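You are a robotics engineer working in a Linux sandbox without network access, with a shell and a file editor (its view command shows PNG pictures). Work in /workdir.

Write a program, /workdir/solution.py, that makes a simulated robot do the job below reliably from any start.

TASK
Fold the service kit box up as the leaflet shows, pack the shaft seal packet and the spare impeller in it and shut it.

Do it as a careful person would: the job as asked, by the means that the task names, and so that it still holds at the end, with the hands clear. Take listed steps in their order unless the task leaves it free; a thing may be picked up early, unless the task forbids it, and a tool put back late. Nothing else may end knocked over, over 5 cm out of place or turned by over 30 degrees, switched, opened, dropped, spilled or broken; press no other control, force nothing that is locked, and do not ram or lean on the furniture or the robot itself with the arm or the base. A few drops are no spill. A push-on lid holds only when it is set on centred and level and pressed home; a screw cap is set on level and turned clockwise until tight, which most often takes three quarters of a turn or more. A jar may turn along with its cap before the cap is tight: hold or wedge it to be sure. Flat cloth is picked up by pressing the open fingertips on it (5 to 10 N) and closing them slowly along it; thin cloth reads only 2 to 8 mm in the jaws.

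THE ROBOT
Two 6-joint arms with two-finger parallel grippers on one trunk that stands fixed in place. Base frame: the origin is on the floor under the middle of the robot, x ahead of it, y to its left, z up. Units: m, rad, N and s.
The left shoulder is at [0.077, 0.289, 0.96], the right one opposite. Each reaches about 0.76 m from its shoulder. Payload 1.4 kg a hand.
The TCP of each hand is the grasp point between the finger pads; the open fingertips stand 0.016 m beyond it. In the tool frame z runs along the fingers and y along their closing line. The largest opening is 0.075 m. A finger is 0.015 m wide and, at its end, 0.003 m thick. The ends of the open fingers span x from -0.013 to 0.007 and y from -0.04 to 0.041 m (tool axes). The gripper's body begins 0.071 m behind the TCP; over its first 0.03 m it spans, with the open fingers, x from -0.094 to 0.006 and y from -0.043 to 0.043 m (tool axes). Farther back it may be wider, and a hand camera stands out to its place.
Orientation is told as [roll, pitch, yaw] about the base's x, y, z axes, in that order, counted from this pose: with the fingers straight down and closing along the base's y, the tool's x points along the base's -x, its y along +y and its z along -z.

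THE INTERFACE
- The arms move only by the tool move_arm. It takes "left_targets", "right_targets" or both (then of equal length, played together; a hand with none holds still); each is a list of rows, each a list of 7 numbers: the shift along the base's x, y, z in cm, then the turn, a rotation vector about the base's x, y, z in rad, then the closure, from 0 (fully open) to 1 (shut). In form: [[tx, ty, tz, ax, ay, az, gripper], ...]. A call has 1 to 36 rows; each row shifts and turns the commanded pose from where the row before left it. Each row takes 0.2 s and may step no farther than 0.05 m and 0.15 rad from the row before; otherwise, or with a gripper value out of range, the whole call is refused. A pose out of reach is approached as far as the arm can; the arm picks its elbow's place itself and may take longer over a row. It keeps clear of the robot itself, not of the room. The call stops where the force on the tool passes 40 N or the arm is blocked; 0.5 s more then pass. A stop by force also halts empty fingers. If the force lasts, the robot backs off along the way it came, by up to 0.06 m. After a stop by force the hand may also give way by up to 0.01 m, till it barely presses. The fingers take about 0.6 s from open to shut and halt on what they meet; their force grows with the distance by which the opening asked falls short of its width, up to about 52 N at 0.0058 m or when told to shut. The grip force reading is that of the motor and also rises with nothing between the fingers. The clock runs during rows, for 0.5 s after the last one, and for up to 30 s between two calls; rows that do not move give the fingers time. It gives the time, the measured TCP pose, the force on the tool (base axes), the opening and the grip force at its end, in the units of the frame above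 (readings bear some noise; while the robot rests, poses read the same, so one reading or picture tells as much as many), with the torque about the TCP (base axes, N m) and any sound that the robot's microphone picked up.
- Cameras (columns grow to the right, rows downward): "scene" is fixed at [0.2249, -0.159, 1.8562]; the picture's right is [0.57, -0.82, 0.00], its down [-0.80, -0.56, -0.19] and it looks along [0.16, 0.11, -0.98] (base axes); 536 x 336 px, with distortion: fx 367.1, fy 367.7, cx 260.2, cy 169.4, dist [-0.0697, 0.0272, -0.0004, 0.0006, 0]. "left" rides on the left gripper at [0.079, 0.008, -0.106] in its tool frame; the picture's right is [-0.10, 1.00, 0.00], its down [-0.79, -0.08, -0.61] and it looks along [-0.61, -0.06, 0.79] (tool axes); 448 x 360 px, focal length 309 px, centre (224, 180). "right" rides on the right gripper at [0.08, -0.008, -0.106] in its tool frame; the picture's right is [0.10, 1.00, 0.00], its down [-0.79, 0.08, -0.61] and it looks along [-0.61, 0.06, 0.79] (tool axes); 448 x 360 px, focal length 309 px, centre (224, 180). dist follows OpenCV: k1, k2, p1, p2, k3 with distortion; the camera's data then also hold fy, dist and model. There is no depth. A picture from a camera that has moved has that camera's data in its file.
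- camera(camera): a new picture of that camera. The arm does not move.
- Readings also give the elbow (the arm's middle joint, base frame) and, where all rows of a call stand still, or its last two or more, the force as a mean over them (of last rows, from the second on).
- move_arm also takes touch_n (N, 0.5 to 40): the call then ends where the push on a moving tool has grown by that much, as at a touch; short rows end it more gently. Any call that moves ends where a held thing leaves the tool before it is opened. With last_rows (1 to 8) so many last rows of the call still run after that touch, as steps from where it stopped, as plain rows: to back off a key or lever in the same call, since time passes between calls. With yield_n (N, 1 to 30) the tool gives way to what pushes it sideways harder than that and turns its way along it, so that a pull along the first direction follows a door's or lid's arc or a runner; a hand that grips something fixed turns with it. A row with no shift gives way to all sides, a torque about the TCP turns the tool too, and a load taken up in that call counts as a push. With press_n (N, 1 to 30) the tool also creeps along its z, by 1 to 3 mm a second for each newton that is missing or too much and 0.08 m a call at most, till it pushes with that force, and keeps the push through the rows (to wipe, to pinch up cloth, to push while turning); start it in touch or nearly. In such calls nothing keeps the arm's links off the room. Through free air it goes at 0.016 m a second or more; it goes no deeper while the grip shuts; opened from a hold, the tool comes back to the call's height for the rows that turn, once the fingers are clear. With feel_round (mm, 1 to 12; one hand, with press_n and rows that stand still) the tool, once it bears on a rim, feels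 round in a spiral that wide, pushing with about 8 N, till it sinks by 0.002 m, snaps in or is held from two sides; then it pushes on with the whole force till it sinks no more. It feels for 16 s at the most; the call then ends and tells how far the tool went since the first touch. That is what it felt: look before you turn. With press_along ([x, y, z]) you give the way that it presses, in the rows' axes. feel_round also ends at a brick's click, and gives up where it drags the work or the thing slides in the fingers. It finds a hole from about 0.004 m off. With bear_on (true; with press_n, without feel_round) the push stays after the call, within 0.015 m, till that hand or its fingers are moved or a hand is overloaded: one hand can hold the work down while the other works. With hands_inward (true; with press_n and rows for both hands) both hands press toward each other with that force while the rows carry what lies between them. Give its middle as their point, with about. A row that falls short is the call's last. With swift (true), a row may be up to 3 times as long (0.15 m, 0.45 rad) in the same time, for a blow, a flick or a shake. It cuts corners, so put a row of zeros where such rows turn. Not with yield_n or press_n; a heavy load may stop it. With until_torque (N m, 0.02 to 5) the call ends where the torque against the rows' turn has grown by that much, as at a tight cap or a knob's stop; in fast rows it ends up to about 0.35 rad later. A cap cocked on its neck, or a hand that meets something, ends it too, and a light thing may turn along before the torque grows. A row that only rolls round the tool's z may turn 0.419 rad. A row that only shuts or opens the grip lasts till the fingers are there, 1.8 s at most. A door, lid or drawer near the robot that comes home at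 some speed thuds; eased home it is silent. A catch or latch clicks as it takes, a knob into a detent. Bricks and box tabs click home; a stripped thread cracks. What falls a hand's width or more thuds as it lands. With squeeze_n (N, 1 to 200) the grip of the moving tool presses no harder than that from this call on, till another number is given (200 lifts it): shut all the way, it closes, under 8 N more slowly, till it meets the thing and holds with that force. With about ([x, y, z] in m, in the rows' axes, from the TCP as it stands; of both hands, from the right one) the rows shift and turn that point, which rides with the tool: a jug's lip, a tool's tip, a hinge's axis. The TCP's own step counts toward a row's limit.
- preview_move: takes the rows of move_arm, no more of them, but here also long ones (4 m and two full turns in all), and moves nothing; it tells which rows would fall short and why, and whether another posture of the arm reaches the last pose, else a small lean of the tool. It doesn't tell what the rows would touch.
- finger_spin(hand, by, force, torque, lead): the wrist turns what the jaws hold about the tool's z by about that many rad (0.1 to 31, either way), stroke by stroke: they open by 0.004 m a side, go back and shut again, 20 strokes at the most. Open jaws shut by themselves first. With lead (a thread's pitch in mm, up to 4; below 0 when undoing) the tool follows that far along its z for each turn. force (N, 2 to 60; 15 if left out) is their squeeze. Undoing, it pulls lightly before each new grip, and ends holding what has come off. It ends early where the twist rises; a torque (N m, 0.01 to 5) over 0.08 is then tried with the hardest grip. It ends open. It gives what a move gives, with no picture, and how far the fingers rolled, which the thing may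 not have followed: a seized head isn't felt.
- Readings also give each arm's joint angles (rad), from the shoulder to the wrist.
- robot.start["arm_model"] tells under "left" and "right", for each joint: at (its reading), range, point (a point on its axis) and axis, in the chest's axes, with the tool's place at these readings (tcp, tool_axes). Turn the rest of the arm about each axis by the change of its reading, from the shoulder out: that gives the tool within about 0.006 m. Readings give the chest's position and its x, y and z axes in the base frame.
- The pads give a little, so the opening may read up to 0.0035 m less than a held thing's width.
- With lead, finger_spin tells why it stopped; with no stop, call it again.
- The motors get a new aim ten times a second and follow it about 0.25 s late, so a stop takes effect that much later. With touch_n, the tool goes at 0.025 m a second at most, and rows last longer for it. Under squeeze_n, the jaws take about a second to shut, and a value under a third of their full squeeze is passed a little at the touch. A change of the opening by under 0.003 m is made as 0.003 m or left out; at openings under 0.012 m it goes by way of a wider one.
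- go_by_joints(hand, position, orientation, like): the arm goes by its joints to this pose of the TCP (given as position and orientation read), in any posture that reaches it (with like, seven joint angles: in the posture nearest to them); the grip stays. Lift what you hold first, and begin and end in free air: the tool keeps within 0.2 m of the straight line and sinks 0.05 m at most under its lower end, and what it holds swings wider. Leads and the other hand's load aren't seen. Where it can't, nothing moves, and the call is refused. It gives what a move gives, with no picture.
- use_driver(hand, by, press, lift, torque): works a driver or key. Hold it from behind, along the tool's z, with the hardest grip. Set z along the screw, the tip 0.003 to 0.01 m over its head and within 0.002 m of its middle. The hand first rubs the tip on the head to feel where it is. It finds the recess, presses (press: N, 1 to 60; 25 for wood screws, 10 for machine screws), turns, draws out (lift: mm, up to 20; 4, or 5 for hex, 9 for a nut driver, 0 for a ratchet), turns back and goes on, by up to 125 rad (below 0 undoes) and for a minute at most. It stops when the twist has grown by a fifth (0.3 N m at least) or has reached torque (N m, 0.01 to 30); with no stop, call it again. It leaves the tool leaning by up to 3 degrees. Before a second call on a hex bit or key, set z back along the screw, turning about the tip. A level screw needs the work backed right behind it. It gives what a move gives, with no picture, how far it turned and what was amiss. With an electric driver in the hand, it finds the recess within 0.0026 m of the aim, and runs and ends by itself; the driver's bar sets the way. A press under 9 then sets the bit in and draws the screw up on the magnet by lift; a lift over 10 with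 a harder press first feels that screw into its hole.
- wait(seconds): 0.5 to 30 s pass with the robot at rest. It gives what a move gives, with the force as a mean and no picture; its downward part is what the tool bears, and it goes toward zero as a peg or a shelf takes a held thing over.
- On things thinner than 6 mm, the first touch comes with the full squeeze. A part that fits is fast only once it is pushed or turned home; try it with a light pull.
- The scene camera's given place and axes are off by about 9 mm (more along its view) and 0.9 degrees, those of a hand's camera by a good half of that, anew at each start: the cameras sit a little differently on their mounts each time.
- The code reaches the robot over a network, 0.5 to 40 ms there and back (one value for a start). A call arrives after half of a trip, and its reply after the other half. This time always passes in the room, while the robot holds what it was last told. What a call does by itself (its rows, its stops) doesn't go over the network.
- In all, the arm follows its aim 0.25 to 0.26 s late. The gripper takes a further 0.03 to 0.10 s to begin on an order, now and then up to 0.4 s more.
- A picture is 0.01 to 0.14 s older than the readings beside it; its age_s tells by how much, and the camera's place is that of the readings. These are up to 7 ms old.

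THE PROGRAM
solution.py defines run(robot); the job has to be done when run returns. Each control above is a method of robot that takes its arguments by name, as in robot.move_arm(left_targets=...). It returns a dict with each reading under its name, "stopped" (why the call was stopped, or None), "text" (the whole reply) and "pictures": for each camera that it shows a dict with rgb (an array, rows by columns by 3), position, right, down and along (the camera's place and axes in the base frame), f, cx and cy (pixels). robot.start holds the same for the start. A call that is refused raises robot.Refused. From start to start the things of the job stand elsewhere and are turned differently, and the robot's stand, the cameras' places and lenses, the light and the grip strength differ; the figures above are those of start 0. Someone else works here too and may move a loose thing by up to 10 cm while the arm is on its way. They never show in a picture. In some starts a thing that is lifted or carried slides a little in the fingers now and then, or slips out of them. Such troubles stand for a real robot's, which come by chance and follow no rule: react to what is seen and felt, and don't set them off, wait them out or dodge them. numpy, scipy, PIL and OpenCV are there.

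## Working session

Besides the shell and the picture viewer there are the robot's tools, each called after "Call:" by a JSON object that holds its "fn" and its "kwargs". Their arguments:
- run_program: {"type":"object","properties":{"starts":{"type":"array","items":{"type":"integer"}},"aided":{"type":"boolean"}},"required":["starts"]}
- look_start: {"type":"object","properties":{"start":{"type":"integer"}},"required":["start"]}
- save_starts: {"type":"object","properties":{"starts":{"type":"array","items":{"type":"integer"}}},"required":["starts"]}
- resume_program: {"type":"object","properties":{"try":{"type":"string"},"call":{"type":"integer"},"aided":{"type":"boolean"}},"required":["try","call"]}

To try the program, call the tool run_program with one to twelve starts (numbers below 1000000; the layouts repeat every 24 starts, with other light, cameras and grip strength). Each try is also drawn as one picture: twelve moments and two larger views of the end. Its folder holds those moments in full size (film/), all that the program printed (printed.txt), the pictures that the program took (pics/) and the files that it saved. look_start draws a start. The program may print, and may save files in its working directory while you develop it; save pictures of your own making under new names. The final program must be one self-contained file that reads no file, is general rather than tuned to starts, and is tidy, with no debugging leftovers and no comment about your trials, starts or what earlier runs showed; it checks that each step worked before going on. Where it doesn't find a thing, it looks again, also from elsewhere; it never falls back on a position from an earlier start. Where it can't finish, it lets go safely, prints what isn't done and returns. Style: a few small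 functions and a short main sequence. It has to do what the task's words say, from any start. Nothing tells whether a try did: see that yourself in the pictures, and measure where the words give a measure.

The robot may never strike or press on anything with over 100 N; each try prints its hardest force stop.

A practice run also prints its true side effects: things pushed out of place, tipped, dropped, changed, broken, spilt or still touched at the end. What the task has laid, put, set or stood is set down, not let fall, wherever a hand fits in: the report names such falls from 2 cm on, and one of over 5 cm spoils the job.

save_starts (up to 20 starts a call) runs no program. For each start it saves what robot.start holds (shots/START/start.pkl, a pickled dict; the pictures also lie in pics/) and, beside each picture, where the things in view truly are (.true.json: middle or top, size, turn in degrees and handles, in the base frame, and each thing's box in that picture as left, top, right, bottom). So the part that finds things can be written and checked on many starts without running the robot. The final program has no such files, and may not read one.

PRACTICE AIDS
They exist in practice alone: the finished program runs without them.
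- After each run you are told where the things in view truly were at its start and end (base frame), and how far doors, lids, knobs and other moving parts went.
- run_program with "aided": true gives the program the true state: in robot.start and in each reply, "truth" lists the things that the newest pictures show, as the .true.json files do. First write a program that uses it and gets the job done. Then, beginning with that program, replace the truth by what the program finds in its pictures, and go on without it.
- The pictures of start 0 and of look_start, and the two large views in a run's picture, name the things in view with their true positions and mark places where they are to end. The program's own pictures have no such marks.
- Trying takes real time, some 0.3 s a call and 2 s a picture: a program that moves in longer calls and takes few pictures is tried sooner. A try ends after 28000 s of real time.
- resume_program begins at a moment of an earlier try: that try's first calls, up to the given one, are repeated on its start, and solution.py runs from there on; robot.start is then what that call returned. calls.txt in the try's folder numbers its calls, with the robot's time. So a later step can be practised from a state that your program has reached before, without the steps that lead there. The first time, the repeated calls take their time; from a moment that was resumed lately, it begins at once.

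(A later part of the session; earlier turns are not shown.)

```bash
cd /workdir; sed -n 330,800p dev/final.py
```

```text
        lever = np.cross(axes, tcp + R @ self.point - points)
        return np.linalg.norm(lever.T @ (lever @ direction / STIFFNESS))

    def reach(self, p, R, force, width):
        """Queue rows toward a true pose, led by what friction and the wanted force will hold the joints back."""
        joints, margin = solve(self.shoulder, p - R @ self.point, R)
        if margin < -0.25:
            raise Stuck(f"a pose is out of the {self.name} arm's reach")
        _, _, axes, points = chain(self.shoulder, joints)
        aim = joints - self.slack(joints)
        self.sliding = np.clip(self.sliding + (aim - self.aim) / 0.004, -1, 1)
        lead = np.cross(axes, p - points) @ force / STIFFNESS + FRICTION * self.sliding + DROOP
        sent = np.clip(aim + lead, JOINT_LOW + 0.01, JOINT_HIGH - 0.01)
        (p0, R0), (p1, R1) = chain(self.shoulder, self.sent)[:2], chain(self.shoulder, sent)[:2]
        self.aim, self.sent, self.force, self.width = aim, sent, force, width
        step = np.r_[(p1 - p0) / 10, logm(R1 @ R0.T)]
        self.queue(step, int(max(np.linalg.norm(step[:3]) / 4.9, np.linalg.norm(step[3:]) / 0.148)) + 1)


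def finger_hull(side, opening):
    """Corners of one finger in the tool frame."""
    corners = [(6, 0, 16), (-6, 0, 16), (6, 3, 16), (-6, 3, 16), (7, 0, -65), (7, 32, -42), (7, 32, -65),
               (-70, 0, -42), (-70, 32, -42)]
    return np.array(corners, float) * [1, side, 1] + side * opening / 2 * Y


def hand_hulls(arm):
    """Convex pieces that cover the hand and the forearm, in the base frame."""
    tcp, R, _, points = chain(arm.shoulder, arm.joints + arm.slack(arm.joints))
    cube = np.array([[x, y, z] for x in (-1, 1) for y in (-1, 1) for z in (-1, 1)], float)
    hulls = [tcp + finger_hull(side, arm.opening) @ R.T for side in (1, -1)]
    hulls.append(tcp + (vec(-44, 0, -115) + cube * [52, 58, 55]) @ R.T)
    hulls.append(tcp + (vec(50, 0, -125) + cube * [60, 25, 25]) @ R.T)
    return hulls + [np.r_[a + 40 * cube, b + 40 * cube] for a, b in zip(points[1:4], points[2:5])]


def covered(view, hulls, margin):
    """The pixels that convex pieces hide, widened by a margin."""
    mask = np.zeros(view.rgb.shape[:2], np.uint8)
    for hull in hulls:
        hull = np.concatenate([hull, (hull[:, None] + hull[None]).reshape(-1, 3) / 2])
        hull = hull[(hull - view.position) @ view.axes[:, 2] > 15]
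        if len(hull):
            cv2.fillConvexPoly(mask, cv2.convexHull((16 * view.project(hull)).astype(np.int32)), 1, shift=4)
    return cv2.dilate(mask, cv2.getStructuringElement(cv2.MORPH_ELLIPSE, (2 * margin + 1,) * 2)) > 0


# ---------------------------------------------------------------- what is known of the box and the arms

class Belief:
    """A Kalman estimate of the box's place, its crease angles and both arms' calibration, fed by pictures."""

    PLACE, ANGLES = slice(0, 4), slice(4, 4 + len(NAMES))
    CAL = {"left": slice(ANGLES.stop, ANGLES.stop + 16), "right": slice(ANGLES.stop + 16, ANGLES.stop + 32)}

    def __init__(self, start):
        self.x = np.r_[0, 0, TABLE, 0, np.zeros(len(NAMES)), Arm.USUAL, Arm.USUAL]
        self.cov = np.diag(np.r_[15, 15, 3, 3, np.full(len(NAMES), 0.05), Arm.SPREAD, Arm.SPREAD] ** 2)
        self.arms = {name: Arm(name, start, self.x[self.CAL[name]]) for name in HANDS}

    @property
    def origin(self):
        return self.x[:3].copy()

    @property
    def axes(self):
        return turn(Z, self.x[3])

    @property
    def pose(self):
        return self.x[[0, 1, 3]]

    @property
    def angles(self):
        return self.x[self.ANGLES]

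    def place_box(self, place, yaw):
        """Adopt a rough place."""
        self.x[:2], self.x[3] = place[:2], yaw
        self.loosen(6, 2)

    def angle(self, name):
        return self.x[self.ANGLES][NAMES.index(name)]

    def expect(self, name, angle, spread):
        """Replace what is known of a crease."""
        i = self.ANGLES.start + NAMES.index(name)
        self.x[i], self.cov[i], self.cov[:, i] = angle, 0, 0
        self.cov[i, i] = spread ** 2

    def loosen(self, shift, twist):
        """Allow for the box having slid."""
        self.cov[self.PLACE, self.PLACE] += np.diag(vec(shift, shift, 0, twist) ** 2)

    def folded(self):
        return fold_up(self.origin, self.x[3], self.x[self.ANGLES])

    def outline(self):
        return box_outline(self.origin, self.x[3], self.angles)

    def hand_view(self, name, picture, jitter=np.zeros(6)):
        position, axes, _ = self.arms[name].camera()
        return View(picture, position + jitter[:3], expm(jitter[3:]) @ axes)

    def motion_in(self, view, name, points):
        """How the pixels of fixed points move with the state and with the camera's own jitter."""
        pixel = np.stack([view.project(points + 0.01 * e) - view.project(points) for e in np.eye(3)], -1) / 0.01
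        jitter = -np.concatenate([pixel, np.cross((points - view.position)[:, None], pixel)], -1)
        state = np.zeros((len(points), 2, len(self.x)))
        state[..., self.CAL[name]] = jitter @ self.arms[name].camera()[2]
        return pixel, np.concatenate([state, jitter], -1)

    def see_fingertips(self, name, pictures):
        """Fix the camera's mount by the tips of the open fingers, which stay dark in every picture."""
        arm = self.arms[name]
        brightest = np.max([gaussian_filter(p["rgb"].mean(2), 0.6) for p in pictures], 0)
        tips = np.array([[5.5, side * 39.5, 16] for side in (1, -1)])

        def pixels(cal):
            return View(pictures[0], arm.mount[0] + cal[10:13], expm(cal[13:16]) @ arm.mount[1]).project(tips).ravel()

        found = []
        for u, v in pixels(np.zeros(16)).reshape(2, 2).astype(int):
            patch = brightest[v - 55:v + 75, u - 55:u + 55]
            level = (np.percentile(patch, 3) + np.percentile(patch[:15], 50)) / 2
            labels = cv2.connectedComponents((patch < level).astype(np.uint8))[1]
            finger = np.isin(labels, labels[-1][labels[-1] > 0])
            top = np.flatnonzero(finger.sum(1) >= 2)
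            if not len(top) or top[0] < 3:
                return
            rows = slice(top[0] - 1, top[0] + 3)
            column = np.nonzero(finger[rows])[1].mean()
            profile = sample(patch, np.c_[np.full(50, column), top[0] - 3 + np.arange(50) / 10])
            found += [u - 55 + column, v - 55 + top[0] - 3 + np.argmax(profile < level) / 10]
        H = np.zeros((4, len(self.x)))
        H[:, self.CAL[name]] = np.stack([pixels(arm.cal + 1e-4 * e) - pixels(arm.cal) for e in np.eye(16)], 1) / 1e-4
        gain = self.cov @ H.T @ np.linalg.inv(H @ self.cov @ H.T + 0.5 ** 2 * np.eye(4))
        self.x += gain @ (found - pixels(arm.cal))
        self.cov -= gain @ H @ self.cov

    def visible_edges(self, view, hidden):
        """Points of the box's silhouette that this camera sees, with their pixels, image normals and panels."""
        R = np.tile(self.folded()[0][EDGE_PANEL], (2, 1, 1))
        along, face = np.einsum("nij,nj->ni", R, np.r_[EDGE_ALONG, -EDGE_ALONG]), R[:, :, 2]
        points = np.tile(self.outline(), (2, 1))
        outward = np.cross(along, points - view.position)
        points += CARD / 2 * np.sign(np.sum(outward * face, 1, keepdims=True)) * face
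        uv = view.project(points)
        normal = unit((view.project(points + 0.1 * along) - uv)[:, ::-1] * [1, -1] + 1e-9)
        box = covered(view, box_hulls(self.origin, self.x[3], self.angles), 0).astype(np.float32)
        seen = ((points - view.position) @ view.axes[:, 2] > 40) & (sample(hidden, uv, 1) < 0.5)
        seen &= sample(box, uv + 2.2 * normal) + sample(box, uv + 8 * normal) < 0.3
        return points[seen], uv[seen], normal[seen], np.tile(EDGE_PANEL, 2)[seen]

    def see_box(self, name, picture, guess=None):
        """Fit the box's outline to a hand camera's picture. Returns the share of the outline that agrees.

        The fit sets out from the guess, if there is one, for where the box shows in this picture.
        """
        n = len(self.x)
        drift = np.zeros(n)
        drift[self.CAL[name]][:6] = 0.04 * DEG
        drift[self.ANGLES] = 2.0 * (np.abs(self.angles) > 10) * (np.diag(self.cov)[self.ANGLES] < 9)
        prior = np.r_[self.x, np.zeros(6)]
        information = np.linalg.inv(np.pad(self.cov + np.diag(drift ** 2), (0, 6))
                                    + np.diag(np.r_[np.zeros(n), [0.6] * 3, [0.12 * DEG] * 3] ** 2))
        state, cov = prior.copy(), np.linalg.inv(information)
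        if guess is not None:
            state[[0, 1, 3]] = self.x[[0, 1, 3]] = guess
            cov /= 9
        view = self.hand_view(name, picture)
        hidden = covered(view, hand_hulls(self.arms[name])[:3] + hand_hulls(self.arms[other(name)]), 8).astype(np.float32)
        brown = np.minimum(tones(view)[0], 0.55)
        for shrink in (1, 0.8, 0.6, 0.4, 0.25, 0.15, 0.08, 0.04, 0.02):
            view = self.hand_view(name, picture, state[n:])
            points, uv, normal, panel = self.visible_edges(view, hidden)
            if len(points) < 10:
                break
            pixel, H = self.motion_in(view, name, points)
            _, _, creases, axes = self.folded()
            H[..., :3] = pixel
            H[..., 3] = np.einsum("nij,nj->ni", pixel, np.cross(Z, points - self.origin)) * DEG
            swing = np.cross(axes, points[:, None] - creases) * MOVES[panel][..., None] * DEG
            H[..., self.ANGLES][..., 1:] = np.einsum("nij,nkj->nik", pixel, swing[:, 1:])
            H = np.einsum("ni,nik->nk", normal, H)
            reach = np.clip(3 * shrink * np.sqrt(np.sum(H @ cov * H, 1)), 3, 60)
            offset, strength = nearest_edge(brown, hidden, uv, normal, reach)
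            found = strength > 0.1
            step = np.zeros(n + 6)
            for k in range(10):
                scale = np.maximum(0.7, reach * (1 if k < 2 else 0.2))
                weight = found / (1 + ((offset - H @ step) / scale) ** 2) ** 2 / (reach / 2) ** 2
                total = information + (H.T * weight) @ H
                step = np.linalg.solve(total, (H.T * weight) @ offset - information @ (state - prior))
            state += step
            self.x[:] = state[:n]
        else:
            agree = found & (np.abs(offset - H @ step) < 1.5)
            if agree.mean() > 0.4:
                self.cov = np.linalg.inv(total)[:n, :n]
                return agree.mean()
        self.x[:] = prior[:n]
        return 0.0


def nearest_edge(image, hidden, uv, normal, reach):
    """Offset and size of the clearest drop in the image along each normal, near ones preferred."""
    steps = np.arange(-reach.max() - 2, reach.max() + 2.1, 0.5)
    line = uv[:, None] + normal[:, None] * steps[:, None]
    values, blocked = sample(image, line), sample(hidden, line, 1) > 0
    drop = np.where(blocked[:, :-6] | blocked[:, 6:], 0, values[:, :-6] - values[:, 6:])
    steps = steps[3:-3]
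    away = np.abs(steps) / reach[:, None]
    best = np.clip(np.where(away <= 1, drop * (1 - 0.4 * away), -1).argmax(1), 1, len(steps) - 2)
    around = [drop[np.arange(len(uv)), best + k] for k in (-1, 0, 1)]
    return steps[best] + 0.5 * peak(*around), around[1]


# ---------------------------------------------------------------- the table seen from above

CELL = 4.0
GRID = np.stack([*np.meshgrid(np.arange(0, 1000, CELL), np.arange(-600, 720, CELL), indexing="ij"),
                 np.full((250, 330), TABLE)], -1)


def cells(points):
    """Column and row in the grid."""
    return ((points[..., :2] - GRID[0, 0, :2]) / CELL)[..., ::-1]


def disc(radius):
    return cv2.getStructuringElement(cv2.MORPH_ELLIPSE, (2 * int(radius) + 1,) * 2)


def grown(mask, radius):
    return cv2.dilate(mask.astype(np.uint8), disc(radius)) > 0


def blobs(mask, smallest_radius):
    """The connected parts of a mask, largest first, without what is thin."""
    _, labels, stats, _ = cv2.connectedComponentsWithStats(
        cv2.morphologyEx(mask.astype(np.uint8), cv2.MORPH_OPEN, disc(smallest_radius)))
    return [labels == 1 + i for i in np.argsort(-stats[1:, cv2.CC_STAT_AREA])[:12]]


def filled(mask):
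    """The convex hull of a mask."""
    hull = np.zeros(mask.shape, np.uint8)
    if mask.any():
        cv2.fillConvexPoly(hull, cv2.convexHull(cv2.findNonZero(mask.astype(np.uint8))), 1)
    return hull > 0


def distance_to(mask):
    return CELL * np.minimum(cv2.distanceTransform((~mask).astype(np.uint8), cv2.DIST_L2, 5), 500)


def table_tones(warmth, lightness, yellowness):
    """The tones of the table, which is the coolest large and bright area."""
    bright = lightness > np.percentile(lightness, 90) - 0.6
    counts, edges = np.histogram(warmth[bright], np.arange(-0.6, 1, 0.01))
    counts = gaussian_filter(counts.astype(float), 1.5)
    peaks = (counts >= np.roll(counts, 1)) & (counts >= np.roll(counts, -1)) & (counts > 0.3 * counts.max())
    tone = edges[peaks.argmax()] + 0.005
    plain = bright & (np.abs(warmth - tone) < 0.03)
    return (tone, np.median(lightness[plain]), np.median(yellowness[plain])) if plain.any() else (0, 0, 0)


SIZES = {"packet": vec(70, 50, 18), "impeller": vec(54, 54, 16)}


def item_hulls(item, origin, yaw):
    """The corners of the packet, or points round the impeller's two rims."""
    if item == "packet":
        rim = np.array([heading(a) for a in (45, 135, 225, 315)]) * SIZES[item] / np.sqrt(2)
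    else:
        rim = np.array([heading(a) for a in range(0, 360, 30)]) * SIZES[item] / 2
    return [vec(*origin[:2], TABLE) + np.r_[rim, rim + SIZES[item] * Z] @ turn(Z, yaw).T]


def silhouette(hulls, eye=1e7 * Z):
    """The grid cells that convex pieces hide from an eye, or else that lie under them."""
    mask = np.zeros(GRID.shape[:2], np.uint8)
    for hull in hulls:
        ray = hull - eye
        spots = cells(eye + ray * (TABLE - eye[2]) / np.minimum(ray[:, 2:], -10))
        cv2.fillConvexPoly(mask, cv2.convexHull(np.round(16 * spots).astype(np.int32)), 1, shift=4)
    return mask > 0


def lookup(image, points, outside=0.0):
    return sample(image, cells(points), outside)


class Overview:
    """A picture laid out on the table's plane, in tones relative to the table's own."""

    def __init__(self, view, height, hidden, bare):
        self.eye = view.position - (height - TABLE) * Z
        uv = view.project(GRID + (height - TABLE) * Z)
        self.seen = (sample(hidden.astype(np.float32), uv, 1) < 0.5) & ((GRID - self.eye) @ view.axes[:, 2] > 30)
        warmth, lightness, yellowness = (sample(image, uv) for image in tones(view))
        self.clipped, glare = sample(view.rgb.max(2), uv) > 244, sample(view.rgb[..., 2], uv) > 246
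        white = sample(view.rgb[..., 1], uv) > 244
        if bare is None or np.sum(bare & self.seen & ~glare) < 300:
            bare = (GRID[..., 0] > 300) & (GRID[..., 0] < 750) & (np.abs(GRID[..., 1]) < 400)
        bare = bare & self.seen & ~glare
        tone = table_tones(warmth[bare], lightness[bare], yellowness[bare]) if bare.any() else (0, 0, 0)
        self.warmth = np.where(glare, 0, warmth - tone[0])
        self.lightness, self.yellowness = lightness - tone[1], yellowness - tone[2]
        white &= self.lightness > 0.15
        self.glint = white & ~grown(cv2.morphologyEx(white.astype(np.uint8), cv2.MORPH_OPEN, disc(9)), 4)
        pale = np.interp(sample(view.rgb[..., 0], uv), (235, 252), (0.33, 0.2))
        self.card = np.where(self.lightness > -1.6, np.clip((self.warmth - pale) / 0.1, -1, 1), -0.3) * self.seen

    def match(self, evidence, hulls, origin, yaws, within):
        """The place and yaw at which a thing's silhouette covers the most evidence, and how much of it agrees."""
        column, row = np.clip(np.round(cells(origin)), 0, vec(*GRID.shape[1::-1]) - 1).astype(int)
        origin, best = GRID[row, column], (-np.inf,)
        near = np.pad((np.linalg.norm(GRID - origin, axis=2) < within)[1:-1, 1:-1], 1)
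        for yaw in yaws:
            shape = silhouette(hulls(origin, yaw), self.eye)
            kernel = 2 * shape.astype(np.float32) - grown(shape, 4)
            rows, columns = np.nonzero(kernel)
            top, left = rows.min(initial=row), columns.min(initial=column)
            kernel = kernel[top:rows.max(initial=row) + 1, left:columns.max(initial=column) + 1]
            response = cv2.filter2D(evidence.astype(np.float32), -1, kernel, anchor=(int(column - left), int(row - top)),
                                    borderType=cv2.BORDER_CONSTANT)
            i, j = np.unravel_index(np.where(near, response, -np.inf).argmax(), near.shape)
            if response[i, j] > best[0]:
                best = response[i, j], yaw, GRID[i, j] + CELL * vec(peak(*response[i - 1:i + 2, j]), peak(*response[i, j - 1:j + 2]), 0)
        _, yaw, place = best
        shape = silhouette(hulls(place, yaw), self.eye)
        return place, yaw, np.sum(evidence[shape] > 0.3) / max(np.sum(shape & self.seen), 0.4 * shape.sum(), 1)

    def find_box(self, origin, yaws, angles, within):
        return self.match(self.card, lambda place, yaw: box_hulls(place, yaw, angles), origin, yaws, within)

    def find_angle(self, belief, panel):
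        """The angle of one crease that best explains where card is seen; near the expected one if in doubt."""
        def evidence(angle):
            angles = np.where(np.array(NAMES) == panel, angle, belief.angles)
            shape = silhouette(box_hulls(vec(*belief.x[:2], TABLE), belief.x[3], angles), self.eye)
            return self.card[shape].sum() - 0.5 * abs(angle - belief.angle(panel))

        return max(range(-40 * ("ear" in panel), 111, 5), key=evidence)

    def find_item(self, item, origin, allowed, within, far=False):
        """The blue packet or the brass impeller, which may glint white; from afar, brass can't be told from card."""
        brass = np.maximum(self.warmth - 0.05 if far else self.yellowness - 0.1, self.glint)
        colour = -self.warmth - 0.06 if item == "packet" else brass
        solid = cv2.morphologyEx(np.clip(colour / 0.08, 0, 1) * (self.seen & allowed), cv2.MORPH_CLOSE, disc(2))
        evidence = (1.3 * solid - 0.3) * (self.seen & allowed)
        for reach in (within, 30):
            origin, yaw, agrees = self.match(evidence, lambda place, yaw: item_hulls(item, place, yaw), origin,
                                             range(0, 180 if item == "packet" else 1, 4), reach)
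        return origin, yaw, agrees

    def find_table(self, box):
        """The bare part of the table's top that is in view, round the cells that the box hides."""
        bare = self.seen & (self.lightness > -0.6) & (np.abs(self.warmth) < 0.06)
        near = grown(box, 25)
        return max(blobs(bare | box, 3), key=lambda blob: np.sum(blob & bare & near), default=box) & ~grown(box, 3)

    def find_leaflet(self, box, table):
        cream = self.seen & (self.lightness > -0.6) & (self.warmth > 0.08) & ~grown(box, 5)
        cream &= filled(table | (GRID[..., 0] + GRID[..., 1] / 2 > 700))
        cream = cv2.morphologyEx(cream.astype(np.uint8), cv2.MORPH_OPEN, disc(1)) > 0
        parts, near = blobs(cream | grown(cream, 10) & self.clipped, 2), distance_to(box) < 350
        return filled(max(parts, key=lambda part: np.sum(part & near & filled(table)), default=np.zeros_like(box)))


TRUNK = np.array([[x, y, z] for x in (-30, 165) for y in (-400, 400) for z in (802, 862)], float)
POSE_SCALE = vec(14, 14, 4)
BULGES = np.random.default_rng(0).normal(size=(240, 6)) * np.linspace(0, 0.45, 240)[:, None]


# ---------------------------------------------------------------- moving

class Rig:
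    """The robot: moves are queued for each hand, in the box frame, and then played together."""

    def __init__(self, robot):
        self.robot = robot
        self.belief = Belief(robot.start)
        self.arms = self.belief.arms
        self.origin, self.axes = np.zeros(3), np.eye(3)
        self.adrift, self.items, self.packed, self.clicks, self.jolts, self.retries = set(), {}, {}, 0, 0, 0
        self.table = self.table_depth = self.leaflet = self.vantage = None
        self.leaflet_distance, self.leaflet_lean = np.full(GRID.shape[:2], 999.0), np.zeros(3)
        self.scene_shift = np.zeros(3)
        self.hidden_at_start = self.hidden(View(robot.start["pictures"]["scene"]))

    def vary(self, cost):
        """Costs with some noise on them after a setback, so that another way is tried."""
        return cost + 0.07 * min(self.retries, 5) * np.random.default_rng(self.retries).normal(size=np.shape(cost))

    def use_box_frame(self):
        self.origin, self.axes = self.belief.origin, self.belief.axes

    def at(self, name, commanded=False):
        """Place and axes of the hand's working point in the box frame."""
        arm = self.arms[name]
        p, R = arm.pose(arm.aim if commanded else None)
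        return (p - self.origin) @ self.axes, self.axes.T @ R

    def push(self, name):
        return self.arms[name].push() @ self.axes

    def to(self, name, p=None, R=None, force=None, width=None, speed=60, spin=30):
        """Queue a straight move of the working point; what is left out stays as it is."""
        arm = self.arms[name]
        p0, R0 = self.at(name, commanded=True)
        force0, width0 = arm.force @ self.axes, arm.width
        shift = np.zeros(3) if p is None else p - p0
        rotation = np.zeros(3) if R is None else logm(R @ R0.T)
        more = np.zeros(3) if force is None else force - force0
        seconds = np.linalg.norm([shift / speed, rotation / (spin * DEG), more / 15], axis=1).max()
        count = max(1, int(np.ceil(seconds / 0.2)))
        for u in np.arange(1, count + 1) / count:
            arm.reach(self.origin + self.axes @ (p0 + u * shift), self.axes @ expm(u * rotation) @ R0,
                      self.axes @ (force0 + u * more), width0 if width is None else width0 + u * (width - width0))

    def stay(self, name, count=1):
        self.arms[name].queue(np.zeros(6), count)

    def jaws(self, name, width):
        """Queue a row that only works the jaws, which lasts till they are there."""
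        self.stay(name)
        self.arms[name].width = width
        self.stay(name, 2)

    def room(self, balls):
        """How far the balls of an arm keep from the robot's trunk and from the leaflet."""
        x, y, z = np.moveaxis(balls[..., :10, :], -1, 0)
        trunk = np.hypot(np.maximum(x - 165, 0), np.maximum(np.abs(z - 832) - 30, 0))
        shoulder = np.sqrt((x - 60) ** 2 + (np.abs(y) - 300) ** 2 + (z - 968) ** 2) - 68
        leaflet = 0.9 * lookup(self.leaflet_distance, balls[..., :10, :] - (z[..., None] - TABLE) * self.leaflet_lean, 999)
        return (np.min([trunk, shoulder, leaflet], 0) - RADII[:10]).min(-1)

    def travel(self, name, p, R, width=None):
        """Queue a move through free air, joint by joint, bent as needed to keep high and clear of everything."""
        arm = self.arms[name]
        start = arm.aim + arm.slack(arm.aim)
        goal = solve(arm.shoulder, self.origin + self.axes @ (p - R @ arm.point), self.axes @ R)[0]

        def path(bulge, count):
            u = np.linspace(0, 1, count + 1)[:, None]
            return start + u * (goal - start) + 4 * u * (1 - u) * bulge[..., None, :]

        joints = path(BULGES, 14)
        balls = balls_of(arm.shoulder, joints, arm.opening)
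        fixed = self.arms[other(name)].balls().reshape(-1, 3)
        card = self.belief.outline()[::5]
        card = card[card[:, 2] > TABLE + 20]
        gaps = cdist(balls.reshape(-1, 3), np.r_[fixed, card]) - np.r_[RADII, RADII, np.zeros(len(card))]
        room = np.concatenate([gaps.min(1).reshape(balls.shape[:-1]) - RADII, balls[..., 2] - RADII - TABLE - 50,
                               self.room(balls)[..., None],
                               300 * np.minimum(joints - JOINT_LOW, JOINT_HIGH - joints)], -1)
        wanted = np.minimum(np.minimum(room[0, 0], room[0, -1]) - 3, 35)
        bulge = BULGES[(np.maximum(wanted - room, 0).max(1).sum(1) + 15 * np.linalg.norm(BULGES, axis=1)).argmin()]
        tcp, axes = chain(arm.shoulder, path(bulge, 24))[:2]
        pace = np.maximum(np.linalg.norm(np.diff(tcp, axis=0), axis=1) / 42,
                          np.linalg.norm(logm(axes[1:] @ axes[:-1].swapaxes(1, 2)), axis=1) / 0.125)
        for tcp, axes in zip(*chain(arm.shoulder, path(bulge, int(24 * pace.max()) + 1)[1:])[:2]):
            arm.reach(tcp + axes @ arm.point, axes, np.zeros(3), arm.width if width is None else width)

    def play(self, may_slip=False, **options):
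        """Send what is queued. With `may_slip`, the hands go on to their goals when card slides out of the jaws."""
        moving = {name: arm for name, arm in self.arms.items() if arm.rows}
        count = max((len(arm.rows) for arm in moving.values()), default=0)
```

```bash
cd /workdir; sed -n 800,1050p dev/final.py
```

```text
        count = max((len(arm.rows) for arm in moving.values()), default=0)
        for name, arm in moving.items():
            self.stay(name, count - len(arm.rows))
        for first in range(0, count, 36):
            parts = {name: arm.rows[first:first + 36] for name, arm in moving.items()}
            reply = self.call("move_arm", **{name + "_targets": [row for row, _ in part] for name, part in parts.items()}, **options)
            if reply["stopped"]:
                return self.after_stop(reply["stopped"], may_slip)
            for hand, row, metres in re.findall(r"(left|right) hand out of reach[^(]*\(row (\d+):[^)]*short by ([\d.]+) m", reply["text"]):
                self.adrift.add(hand)
                rest = [r[:6] for arm in moving.values() for r, _ in arm.rows[first + int(row):]]
                if float(metres) > 0.02 or np.any(rest):
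                    for name, arm in moving.items():
                        arm.rewind(([arm.done] + [state for _, state in parts[name]])[int(row) - (name == hand)])
                    raise Stuck("a move fell short")
            for name, arm in moving.items():
                arm.done = parts[name][-1][1]
        for arm in moving.values():
            arm.rows = []

    def after_stop(self, why, may_slip):
        self.jolts += "force on the tool" in why
        resumed = may_slip and ("held thing" in why or "force on the tool" in why and self.jolts < 3)
        for name, arm in self.arms.items():
            goal, force = self.at(name, commanded=True), arm.force @ self.axes
            arm.rest()
            self.adrift.add(name)
            if resumed:
                self.to(name, *goal, force)
        if not resumed:
            raise Stuck("a move was cut short: " + why)
        self.play(may_slip)

    def resync(self, name):
        """In free air, make the commanded pose a known one again."""
        arm = self.arms[name]
        tcp, R = chain(arm.shoulder, arm.joints)[:2]
        orientation = Rotation.from_matrix(R @ upright(180).T).as_euler("xyz")
        arm.rest()
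        self.adrift.discard(name)
        self.call("go_by_joints", hand=name, position=list(tcp / 1000), orientation=list(orientation))

    def call(self, control, **arguments):
        try:
            return self.note(getattr(self.robot, control)(**arguments))
        except self.robot.Refused as refusal:
            for name, arm in self.arms.items():
                arm.rewind(arm.done)
                self.adrift.add(name)
            raise Stuck(f"a call was refused: {refusal}")

    def note(self, reply):
        for name, arm in self.arms.items():
            if name + "_position" in reply:
                arm.read(reply)
        self.clicks += reply.get("text", "").count("click")
        return reply

    def picture(self, camera):
        return self.call("camera", camera=camera)["pictures"][camera]

    def hidden(self, view):
        """The pixels that show the robot itself."""
        return covered(view, [TRUNK] + [hull for arm in self.arms.values() for hull in hand_hulls(arm)], 4)

    def overview(self, camera, picture=None, hidden=True):
        picture = picture or self.picture(camera)
        if camera == "scene":
            view = View(picture, 1000 * np.array(picture["position"]) + self.scene_shift)
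        else:
            view = self.belief.hand_view(camera, picture)
        bare = None if self.table is None else self.table & ~self.box_cells(view.position) & ~self.leaflet
        return Overview(view, self.belief.origin[2], hidden & self.hidden(view), bare)

    def box_cells(self, *eye):
        return silhouette(box_hulls(vec(*self.belief.x[:2], TABLE), self.belief.x[3], self.belief.angles), *eye)

    def overhang(self, points):
        """By how much points in the box frame are too near the table's edge to be pressed on."""
        return np.maximum(15 - lookup(self.table_depth, self.origin + points @ self.axes.T), 0)

    def local(self, points):
        """From the base frame to the box frame."""
        return (points - self.origin) @ self.axes

    def search(self, name, picture, turns, within):
        yaws = self.belief.x[3] + np.arange(-turns, turns + 1, 2)
        return self.overview(name, picture).find_box(self.belief.origin, yaws, self.belief.angles, within)

    def look(self, name, picture=None):
        """Refresh the belief from this hand's camera. If the box is not as expected, search for it round about."""
        picture, belief = picture or self.picture(name), self.belief
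        share = belief.see_box(name, picture)
        if share < 0.68:
            place, yaw, agrees = self.search(name, picture, 30, 130)
            if agrees > 0.7:
                kept = belief.x.copy(), belief.cov.copy(), share
                belief.place_box(place, yaw)
                share = belief.see_box(name, picture)
                jump = np.linalg.norm((belief.pose - kept[0][[0, 1, 3]]) / POSE_SCALE)
                if share < max(kept[2], 0.55) + np.interp(jump, (1.5, 3), (0, 0.14)):
                    belief.x[:], belief.cov, share = kept
        self.use_box_frame()
        return share

    def joints_for(self, name, p, R):
        """Joint angles and reach margin for poses of the fingertips in the box frame."""
        return solve(self.arms[name].shoulder, self.origin + (p - R @ TIP) @ self.axes.T, self.axes @ R)


def leaning(toward, degrees):
    """The turn that makes fingers that point down point toward a heading."""
    return turn(np.cross(heading(toward), Z), degrees)


def fit_arm(rig, name, shots):
    """Fit the belief to pictures with their joint angles, beginning with each in turn, and keep the best fit.

    Returns the share of the outlines that agrees with it.
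    """
    belief, arm = rig.belief, rig.arms[name]
    belief.see_fingertips(name, [picture for picture, _ in shots])
    prior, fits = (belief.x.copy(), belief.cov), []
    for first, guided in product(range(len(shots)), (False, True)):
        belief.x[:], belief.cov = prior
        shares = []
        for picture, arm.joints in shots[first:] + shots[:first]:
            guess = None
            if guided and not shares:
                place, yaw, _ = rig.search(name, picture, 12, 70)
                guess = vec(*place[:2], yaw)
            shares.append(belief.see_box(name, picture, guess))
        fits.append((np.mean(shares), belief.x.copy(), belief.cov))
    agrees, belief.x[:], belief.cov = max(fits, key=lambda fit: fit[0])
    arm.joints = shots[-1][1]
    rig.use_box_frame()
    return agrees


def calibrate(rig, name):
    """Look at the flat blank from several postures to learn where this arm and its camera truly are."""
    axes = np.array([leaning(toward, lean) @ upright(side) for lean in (10, 28)
                     for toward in range(0, 360, 45) for side in range(0, 360, 30)])
    sight = axes @ rig.arms[name].mount[1][:, 2]

    def usable(spot):
        places = vec(*spot, 110) - 40 * axes[:, :, 2] * [1, 1, 0]
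        joints, margin = rig.joints_for(name, places, axes)
        room = rig.room(balls_of(rig.arms[name].shoulder, joints, OPEN))
        on_blank = np.linalg.norm((places + 90 * sight - 50 * Y) * [1, 0.6, 0], axis=1) < 150
        fine = (margin > 0.12) & (np.abs(joints[:, 5]) < 1.4) & (room > 30) & on_blank
        return min(fine.sum(), 40) - np.linalg.norm(spot) / 10, places[fine], axes[fine], joints[fine]

    options = [option for option in map(usable, product(range(-180, 61, 60), range(-160, 81, 40))) if len(option[1]) > 4]
    if not options:
        raise Stuck(f"the blank is out of the {name} arm's reach")
    _, places, axes, joints = max(options, key=lambda option: option[0])
    wrists = joints[:, 3:] * [1, 1, 0.5]
    chosen = [np.linalg.norm(wrists - wrists.mean(0), axis=1).argmin()]
    while len(chosen) < 5:
        chosen.append(np.linalg.norm(wrists[:, None] - wrists[chosen], axis=2).min(1).argmax())
    shots = []
    for i in chosen[:1] + sorted(chosen[1:], key=lambda i: joints[i, 5]):
        rig.travel(name, places[i], axes[i], width=OPEN)
        rig.stay(name)
        rig.play()
        shots.append((rig.picture(name), rig.arms[name].joints))
    if fit_arm(rig, name, shots) < 0.6:
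        raise Stuck(f"the {name} hand's camera does not find the blank")


HOLD = 18
MOST_GIVE = 118.0
SHUT = 1.0

# ---------------------------------------------------------------- choosing postures

READY = {"left": vec(245, 420, 930), "right": vec(300, -330, 930)}


def rate(rig, name, tips, axes, force, opening=OPEN):
    """How well an arm follows each path (1 is comfortable, below 0 impossible), and where its balls pass.

    The robot's own guards watch the commanded posture, which a press leads far beyond the true one: both count.
    """
    shoulder = rig.arms[name].shoulder
    joints, margin = rig.joints_for(name, tips, axes)
    tcp, R, joint_axes, points = chain(shoulder, joints)
    lever = np.cross(joint_axes, (tcp + R @ TIP)[..., None, :] - points)
    lag = np.sum(lever * (force @ rig.axes.T)[..., None, :], -1) / STIFFNESS
    lag /= np.maximum(np.linalg.norm(np.sum(lever * lag[..., None], -2), axis=-1, keepdims=True) / MOST_GIVE, 1)
    margin = np.min([margin, 0.03 + np.minimum(joints + lag - JOINT_LOW, JOINT_HIGH - joints - lag).min(-1),
                     5 * (0.25 - np.abs(lag).max(-1))], 0)
    joints = np.concatenate([joints, joints + lag], -2)
    balls = balls_of(shoulder, joints, np.tile(np.broadcast_to(opening, len(force)), 2)[:, None, None])
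    camera = balls[..., :margin.shape[-1], 6, 2].min(-1) - TABLE - 45
    worst = np.min([margin.min(-1) / 0.15, rig.room(balls).min(-1) / 20, camera / 20], 0)
    return np.minimum(worst, 1) - 0.1 * np.abs(joints[..., 5]).max(-1), balls


def clearance(points, tips, axes, opening):
    """Distance from a hand in each pose to the nearest of the points."""
    local = np.einsum("...ki,...ij->...kj", points - tips[..., None, :], axes)
    x, y, back = local[..., 0], np.abs(local[..., 1]) - opening / 2, -local[..., 2]
    fingers = np.max([-back, x - 7, (-x - 6 - 1.1 * back) / 1.5, -x - 96, (y - 3 - 0.5 * back) / 1.1, y - 58], 0)
    return np.minimum(fingers, np.linalg.norm(local + TIP - BALLS[6], axis=-1) - 35).min(-1)


def postures(leans, step):
    """Tool axes with the fingers leaning in all directions and the camera on all sides, and their lean."""
    choices = list(product(leans, range(0, 360, step), range(0, 360, step)))
    return np.array([leaning(toward, lean) @ upright(side) for lean, toward, side in choices]), np.array(choices)[:, 0]


def level_postures(leans, step):
    """Tool axes with both fingertips at one height, and their lean."""
    choices = list(product(leans, range(0, 360, step)))
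    return np.array([leaning(side, lean) @ upright(side) for lean, side in choices]), np.abs(choices)[:, 0]


def panel_frame(rig, name, **angles):
    """Rotation and shift of a panel in the box frame, with some creases set to other angles."""
    values = [angles.get(n, rig.belief.angle(n)) for n in NAMES]
    rotations, shifts = fold_up(np.zeros(3), 0, values)[:2]
    return (rotations, shifts) if name is None else (rotations[NAMES.index(name)], shifts[NAMES.index(name)])


def raised_card(rig, *states, skip=None):
    """Outline points of the card that stand above the table, now and in the states to come."""
    points, kept = [], np.array(NAMES)[EDGE_PANEL] != skip
    for angles in ({},) + states:
        rotations, shifts = panel_frame(rig, None, **angles)
        points.append((np.einsum("nij,nj->ni", rotations[EDGE_PANEL], EDGE_POINT) + shifts[EDGE_PANEL])[kept][::3])
    points = np.concatenate(points)
    return np.r_[points[points[:, 2] > 12], [-1000 * Z]]


# ways for one hand to keep the box still: fingertip places, tool axes, costs, the downward force, and the jaws' opening
Holds = namedtuple("Holds", "tips axes cost press opening")


def pins(rig, places, *states, opening=OPEN):
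    """The fingertips press the card down: apart, they keep it from turning too; shut, they need less room."""
    axes, lean = level_postures(range(-36, 37, 12), 15) if opening == OPEN else postures((10, 22, 34), 30)
    tips, axes, lean = np.repeat(places, len(axes), 0), np.tile(axes, (len(places), 1, 1)), np.tile(lean, len(places))
    room = clearance(raised_card(rig, *states), tips, axes, opening)
    return Holds(tips + 6 * np.abs(axes[:, 2, :1]) * Z, axes, lean / 150 + np.maximum(1.5 - room / 6, 0), HOLD, opening)


def grips(rig, panels=("side+", "side-"), press=0, *states):
    """The jaws take a raised side wall or wing from above."""
```

```bash
cd /workdir; cat dev/p4.py
```

```text
from p3 import *

# ---------------------------------------------------------------- the packet and the impeller

LEANS = np.arange(-10, 46, 5)
PACKED = {"packet": vec(29, 3, CARD), "impeller": vec(-43, 3, CARD)}
BERTH = {"packet": ((-14, -55), (76, 66)), "impeller": ((-77, -55), (77, 66))}
RADIUS = {"packet": 43, "impeller": 27}
# how far beyond its middle a fingertip goes down to draw an item: the impeller is too smooth unless its hub is hooked
HOOK = {"packet": 0, "impeller": 20}

# a hand, its place over the table, and how far its fingers lean ahead
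VANTAGES = [("right", 350, -170, -5), ("right", 450, -170, 22), ("left", 450, 80, 22), ("right", 440, -40, 0),
            ("right", 500, -300, 15), ("left", 380, 150, 0)]


def see_item(rig, item, camera, within):
    """Look for an item round its last known place, and tell whether it was seen.

    The scene camera is the less exact, so it overrules that place only if the item has clearly moved.
    """
    overview, far, known = rig.overview(camera), camera == "scene", rig.items[item][0]
    allowed = ~grown(~rig.table | rig.leaflet | far & rig.box_cells(overview.eye), 2) & (GRID[..., 0] < 860)
    place, yaw, agrees = overview.find_item(item, known, allowed, within, far)
    print("see", item, camera, place[:2], yaw, round(agrees, 2))
    seen = agrees > (0.65 if far else 0.45)
    if seen and np.linalg.norm((place - known)[:2]) >= 22 * far:
        rig.items[item] = place, yaw
    return seen


def look_down(rig, name, x, y, lean):
    """Take a hand to where its camera has a wide view of the table."""
    hover(rig, name, rig.local(vec(x, y, 920)), rig.axes.T @ leaning(0, lean) @ upright(180))


def look_around(rig, see):
    """Try each hand's camera from several places, till one sees what is wanted."""
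    for name, *vantage in VANTAGES:
        look_down(rig, name, *vantage)
        seen = see(name)
        withdraw(rig, name)
        if seen:
            return True
    return False


def find_item(rig, item, from_above=True):
    withdraw(rig, *HANDS)
    if from_above and see_item(rig, item, "scene", 1000):
        return
    if not look_around(rig, lambda name: see_item(rig, item, name, 1000)):
        raise Stuck(f"the {item} is not to be seen")


def item_place(rig, item):
    return rig.local(rig.items[item][0]) * [1, 1, 0]


def other_cells(rig, item):
    """The cells that the other item covers."""
    return silhouette([hull for n, pose in rig.items.items() if n != item for hull in item_hulls(n, *pose)])


def obstacles(rig, item):
    """Points of the raised card and of the other item's top, in the box frame."""
    return np.r_[raised_card(rig), rig.local(GRID[other_cells(rig, item)][::2]) * [1, 1, 0] + 16 * Z]


def grasp_paths(rig, item, name, places, sides):
    """For each place, camera side and lean: the fingertips' place, the tool axes, and a score for going down there."""
    axes = np.array([[leaning(side, -lean) @ upright(side) for lean in LEANS] for side in sides])
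    tips = places[:, None, None] + 7 * axes[..., 2] / -axes[..., 2:, 2] + (7 + 6 * np.abs(axes[..., 2:, 0])) * Z
    axes = np.broadcast_to(axes, tips.shape + (3,))
    score = rate(rig, name, tips[..., None, :] + [0 * Z, 70 * Z], np.stack([axes] * 2, -3), np.zeros((2, 3)))[0]
    things = obstacles(rig, item)
    room = np.array([clearance(things, t, a, 66) for t, a in zip(tips, axes)])
    return tips, axes, score - np.abs(LEANS - 10) / 150 - np.maximum(1.5 - room / 4, 0)


def pick_paths(rig, item, name):
    yaw = rig.items[item][1] - rig.belief.x[3]
    sides = (yaw, yaw + 180) if item == "packet" else range(0, 360, 15)
    return grasp_paths(rig, item, name, item_place(rig, item)[None], sides)


def plan_carry(rig, item, goals, goal_sides, goal_cost):
    """The best hand, and its poses for picking up and for setting down, which share one lean."""
    best = (-np.inf,)
    for name in HANDS:
        *pick, first = pick_paths(rig, item, name)
        first = rig.vary(first)
        *put, second = grasp_paths(rig, item, name, goals, goal_sides)
        second = second - np.reshape(goal_cost, (-1, 1, 1))
        for k in range(len(LEANS)):
            i, j = (np.unravel_index(s[..., k].argmax(), s.shape[:2]) + (k,) for s in (first, second))
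            score = min(first[i], second[j]) + 0.1 * (first[i] + second[j])
            if score > best[0]:
                best = score, name, [a[i] for a in pick], [a[j] for a in put]
    return best


def pick_up(rig, item, name, tip, axes):
    """Close the jaws on the item with the fingertips down on the table, and lift it a little."""
    rig.to(name, tip + 28 * Z, axes)
    rig.to(name, tip, force=-1.5 * Z, speed=40)
    rig.stay(name)
    rig.play()
    rig.debug("down", name)
    if rig.at(name)[0][2] > tip[2] + 9:
        raise Stuck(f"a finger came down on the {item}")
    rig.to(name, force=0 * Z)
    rig.jaws(name, 0)
    rig.play(squeeze_n=20)
    rig.debug("gripped", name)
    if abs(rig.arms[name].opening - SIZES[item][1]) > 9:
        raise Stuck(f"the {item} is not in the jaws")
    rig.to(name, tip + 25 * Z)


def set_down(rig, item, name, tip, axes):
    """Lower the item till it bears, and let go. Tells whether it got all the way down."""
    rig.to(name, tip + 30 * Z, axes)
    rig.stay(name)
    rig.play()
    if rig.at(name)[0][2] < tip[2] + 38:
        rig.to(name, tip + 12 * Z)
        rig.to(name, tip, force=-2.5 * Z, speed=25)
        rig.stay(name, 2)
        rig.play()
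    rig.debug("set", name)
    if abs(rig.arms[name].opening - SIZES[item][1]) > 9:
        raise Stuck(f"the {item} has slipped out")
    down = rig.at(name)[0][2] < tip[2] + 10
    rig.to(name, force=0 * Z)
    if down:
        rig.jaws(name, 66)
    rig.to(name, tip + (80 if down else 120) * Z)
    rig.play()
    return down


def close_in(rig, item, *goal):
    """Bring a hand over the item, going by its own camera. Returns the plan for carrying it, or None."""
    misses = 0
    for _ in range(6):
        score, name, (tip, axes), put = plan_carry(rig, item, *goal)
        print("carry", item, name, round(score, 2), tip, axes[:, 2] * 10, put[0], put[1][:, 0] * 10)
        if score < 0.1:
            return None
        rig.arms[name].point, over = TIP, tip + 20 * Z - 50 * axes[:, 2]
        if np.linalg.norm(rig.at(name)[0] - over) < 16 and np.linalg.norm(logm(rig.at(name)[1] @ axes.T)) < 0.4:
            return name, (tip, axes), put
        withdraw(rig, other(name))
        hover(rig, name, over, axes)
        if not see_item(rig, item, name, 130):
            find_item(rig, item, from_above=misses % 2 == 0)
            misses += 1
    raise Stuck(f"the {item} could not be closed in on")


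def carry(rig, item, goals, goal_sides, goal_cost=0):
    """Take an item to the best of the goals, low over the table. Tells whether any could be reached."""
    plan = close_in(rig, item, goals, goal_sides, goal_cost)
    if not plan:
        return False
    name, (tip, axes), (goal, put) = plan
    pick_up(rig, item, name, tip, axes)
    whence = rig.arms[name].pose()
    way, things = np.linspace(tip, goal, 30), obstacles(rig, item)
    heights = np.clip(25 + np.max(things[:, 2] * (cdist(way[:, :2], things[:, :2]) < 85), 1), 25, 77)
    rise = max(np.argmax(heights > 25) - 1, 0)
    rig.to(name, way[rise] + 25 * Z, speed=100)
    rig.to(name, way[rise] + heights.max() * Z)
    hover(rig, name, goal + heights.max() * Z, put, width=0)
    for _ in range(3):
        if np.linalg.norm(goal) < SIDE:
            rig.look(name)
            rig.to(name, goal + 73 * Z, put)
        rig.debug("carried", name)
        if set_down(rig, item, name, goal, put):
            rig.items[item] = rig.origin + rig.axes @ (goal * [1, 1, 0]), rig.items[item][1] + logm(put @ axes.T)[2] / DEG
            return True
    tip, axes = rig.local(whence[0]), rig.axes.T @ whence[1]
    hover(rig, name, tip + 73 * Z, axes, width=0)
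    set_down(rig, item, name, tip, axes)
    raise Stuck(f"the {item} could not be set down")


def plan_draw(rig, item):
    """The best hand, its tool axes, where its lower fingertip goes down from the item's middle, and the way to draw."""
    room = distance_to(~rig.table | rig.leaflet | rig.box_cells() | other_cells(rig, item))
    card, place, home = rig.belief.outline()[::3], rig.items[item][0], rig.arms["right"].shoulder
    best = (-np.inf,)
    for name, roll, lean, toward, far in product(HANDS, (90, -90), range(38, 69, 6), range(-60, 61, 15), range(50, 211, 40)):
        way, radial = bearing(place - home) + toward, bearing(place - rig.arms[name].shoulder)
        path = place - np.linspace(0.3, 1, 6)[:, None] * far * heading(way)
        axes = rig.axes.T @ leaning(radial, lean) @ upright(radial + roll)
        touch = HOOK[item] * heading(radial) @ rig.axes + SIZES[item] * Z
        tips = rig.local(np.array([place, path[-1]])) + touch + axes @ (TIP - finger(-Z, axes, OPEN))
        score, balls = rate(rig, name, np.linspace(*tips, 4), np.array([axes] * 4), np.array([-5 * Z] * 4))
        gap = min((cdist(balls[:4].reshape(-1, 3), card).min(1) - np.tile(RADII, 4)).min() + 35, lookup(room, path).min())
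        score -= lean / 100 + far / 1000 + HOOK[item] * ((way - radial) / 130) ** 2 + max(50 - gap, 0) / 5
        score -= max(np.linalg.norm((path[-1] - home)[:2]) - 515, 0) / 80
        if score > best[0]:
            best = score, name, axes, touch, -far * heading(way) @ rig.axes
    return best


def draw_in(rig, item):
    """Press a fingertip on an item that is too far off to be gripped, and draw it nearer."""
    score, name, axes, touch, shift = plan_draw(rig, item)
    print("draw", item, name, round(score, 2), shift, round(np.arccos(-axes[2, 2]) / DEG))
    if score < -2.5:
        return
    rig.arms[name].point = finger(-Z, axes, OPEN)
    rig.travel(name, item_place(rig, item) + 75 * Z + 0.2 * shift, axes, width=OPEN)
    rig.stay(name)
    rig.play()
    before = item_place(rig, item)
    if see_item(rig, item, name, 130) and np.linalg.norm(item_place(rig, item) - before) < 35:
        top = item_place(rig, item) + touch
        rig.to(name, top + 25 * Z)
        rig.to(name, top, speed=30)
        rig.to(name, force=-5 * Z)
        rig.to(name, force=2 * unit(shift) - 5 * Z)
        rig.to(name, top + shift, speed=40)
        rig.to(name, force=-5 * Z)
        rig.play()
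        rig.debug("drawn", name)
    withdraw(rig, name)
    find_item(rig, item)


def free_spots(rig, item, way, later):
    """The best places to leave an item: within easy reach, out of the way, and if possible of the way later on."""
    def short(cells, margin):
        return np.maximum(margin - distance_to(cells), 0)

    reach = np.linalg.norm((GRID - rig.arms["right"].shoulder)[..., :2], axis=2)
    crowded = (short(~rig.table, 48) + short(other_cells(rig, item), 72)
               + short(rig.leaflet | rig.box_cells() | way, RADIUS[item] + 30))
    cost = (np.interp(reach, (250, 350, 480, 595, 700), (2, 0, 0, 0.5, 8)) + crowded / 15
            + short(rig.leaflet | later, RADIUS[item] + 35) / 45 + np.linalg.norm(GRID - rig.items[item][0], axis=2) / 1500)
    return GRID[::4, ::4].reshape(-1, 3)[np.argsort(cost[::4, ::4], None)[:4]]


def put_aside(rig, item, way=False, later=False):
    """Take an item to a free spot. If the right hand can't grip it, move the one that crowds it or draw it nearer."""
    withdraw(rig, *HANDS)
    for neighbour in set(rig.items) - {item}:
        see_item(rig, neighbour, "scene", 1000)
    apart = {n: np.linalg.norm((place - rig.items[item][0])[:2]) for n, (place, _) in rig.items.items()}
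    movable = [n for n in sorted(apart, key=apart.get) if apart[n] < 88 and pick_paths(rig, n, "right")[2].max() > 0.2]
    if movable:
        spots = free_spots(rig, movable[0], way, later)
        if np.linalg.norm((spots[0] - rig.items[movable[0]][0])[:2]) > 18:
            carry(rig, movable[0], rig.local(spots) * [1, 1, 0], range(0, 360, 15), np.arange(len(spots)) / 10)
    else:
        draw_in(rig, item)
    withdraw(rig, *HANDS)
    find_box_again(rig)


def find_in_box(rig, item, overview):
    """The item's place and yaw if it shows on the box's floor, else None."""
    others = [rig.origin + hull @ rig.axes.T for n, hull in rig.packed.items() if n != item]
    floor = (np.abs(rig.local(GRID)[..., :2]) < (SIDE, END)).all(-1) & ~silhouette(others, overview.eye)
    place, yaw, agrees = overview.find_item(item, rig.origin, floor, 80)
    print("inside", item, rig.local(place), round(agrees, 2), round(yaw - rig.belief.x[3]))
    return (place, yaw) if agrees > 0.35 else None


def lies_in_box(rig, item):
    name = peer(rig, PACKED[item] + 112 * Z, 20, (0, 150, 180, 210))
    picture = rig.picture(name)
    rig.belief.loosen(3, 1)
    rig.look(name, picture)
    pose = find_in_box(rig, item, rig.overview(name, picture))
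    withdraw(rig, name, other(name))
    rig.items[item] = pose or rig.items[item]
    return pose is not None


def in_the_way(rig, item):
    """Whether an item in the box lies where the lid's wings and flap, the back wall or the other item are to go."""
    corners, (least, most) = rig.local(item_hulls(item, *rig.items[item])[0])[:, :2], BERTH[item]
    return np.any((corners < least) | (corners > most))


def pack(rig, item):
    """Set an item down at its place in the box, and once more if it has slid off that place."""
    inside = rig.retries and not see_item(rig, item, "scene", 1000) and lies_in_box(rig, item)
    for _ in range(6):
        if inside and (rig.retries > 4 or not in_the_way(rig, item)):
            break
        if carry(rig, item, PACKED[item][None], (0, 180)):
            inside = lies_in_box(rig, item)
        elif not inside:
            put_aside(rig, item, silhouette(item_hulls(item, *rig.items[item])))
    if not inside:
        raise Stuck(f"the {item} is not in the box")
    rig.packed[item] = rig.local(item_hulls(item, *rig.items.pop(item))[0])
```

```bash
cd /workdir; grep -n "\.push(" dev/final.py; grep -n "def debug\|debug\|print(" dev/final.py; awk 'length>125{print FILENAME": "FNR": "length}' dev/final.py; grep -n "def push" -B1 -A3 dev/p2.py; grep -n "def debug" -B2 -A3 dev/p2.py; grep -n "def push" -B1 -A7 dev/p1.py; head -12 dev/p3.py
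```

```text
737:        return self.arms[name].push() @ self.axes
2401:            print(f"Not done, as {trouble}: " + "; ".join(title for title, *_ in STEPS[k:]))
dev/final.py: 660: 136
dev/final.py: 805: 133
dev/final.py: 808: 139
dev/final.py: 1187: 127
dev/final.py: 1254: 129
dev/final.py: 1299: 128
dev/final.py: 1427: 129
dev/final.py: 1643: 127
dev/final.py: 2043: 126
dev/final.py: 2243: 131
dev/final.py: 2250: 127
38-
39:    def push(self, name):
40-        return self.arms[name].push() @ self.axes
41-
42-    def to(self, name, p=None, R=None, force=None, width=None, speed=60, spin=30):
309-
310:    def push(self):
311-        """The force that the hand exerts, from how far the joints are held back."""
312-        tcp, R, axes, points = chain(self.shoulder, self.joints)
313-        lever = np.cross(axes, tcp + R @ self.point - points) / (STIFFNESS * FRICTION)[:, None]
314-        lag = (self.sent - self.joints - DROOP) / FRICTION - 0.7 * self.sliding
315-        return np.linalg.lstsq(lever, lag, rcond=None)[0]
316-
317-    def balls(self):
from p2 import *
from collections import namedtuple
from itertools import product
from scipy.spatial.distance import cdist
HOLD = 18
MOST_GIVE = 118.0
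SHUT = 1.0

# ---------------------------------------------------------------- choosing postures

READY = {"left": vec(245, 420, 930), "right": vec(300, -330, 930)}
```

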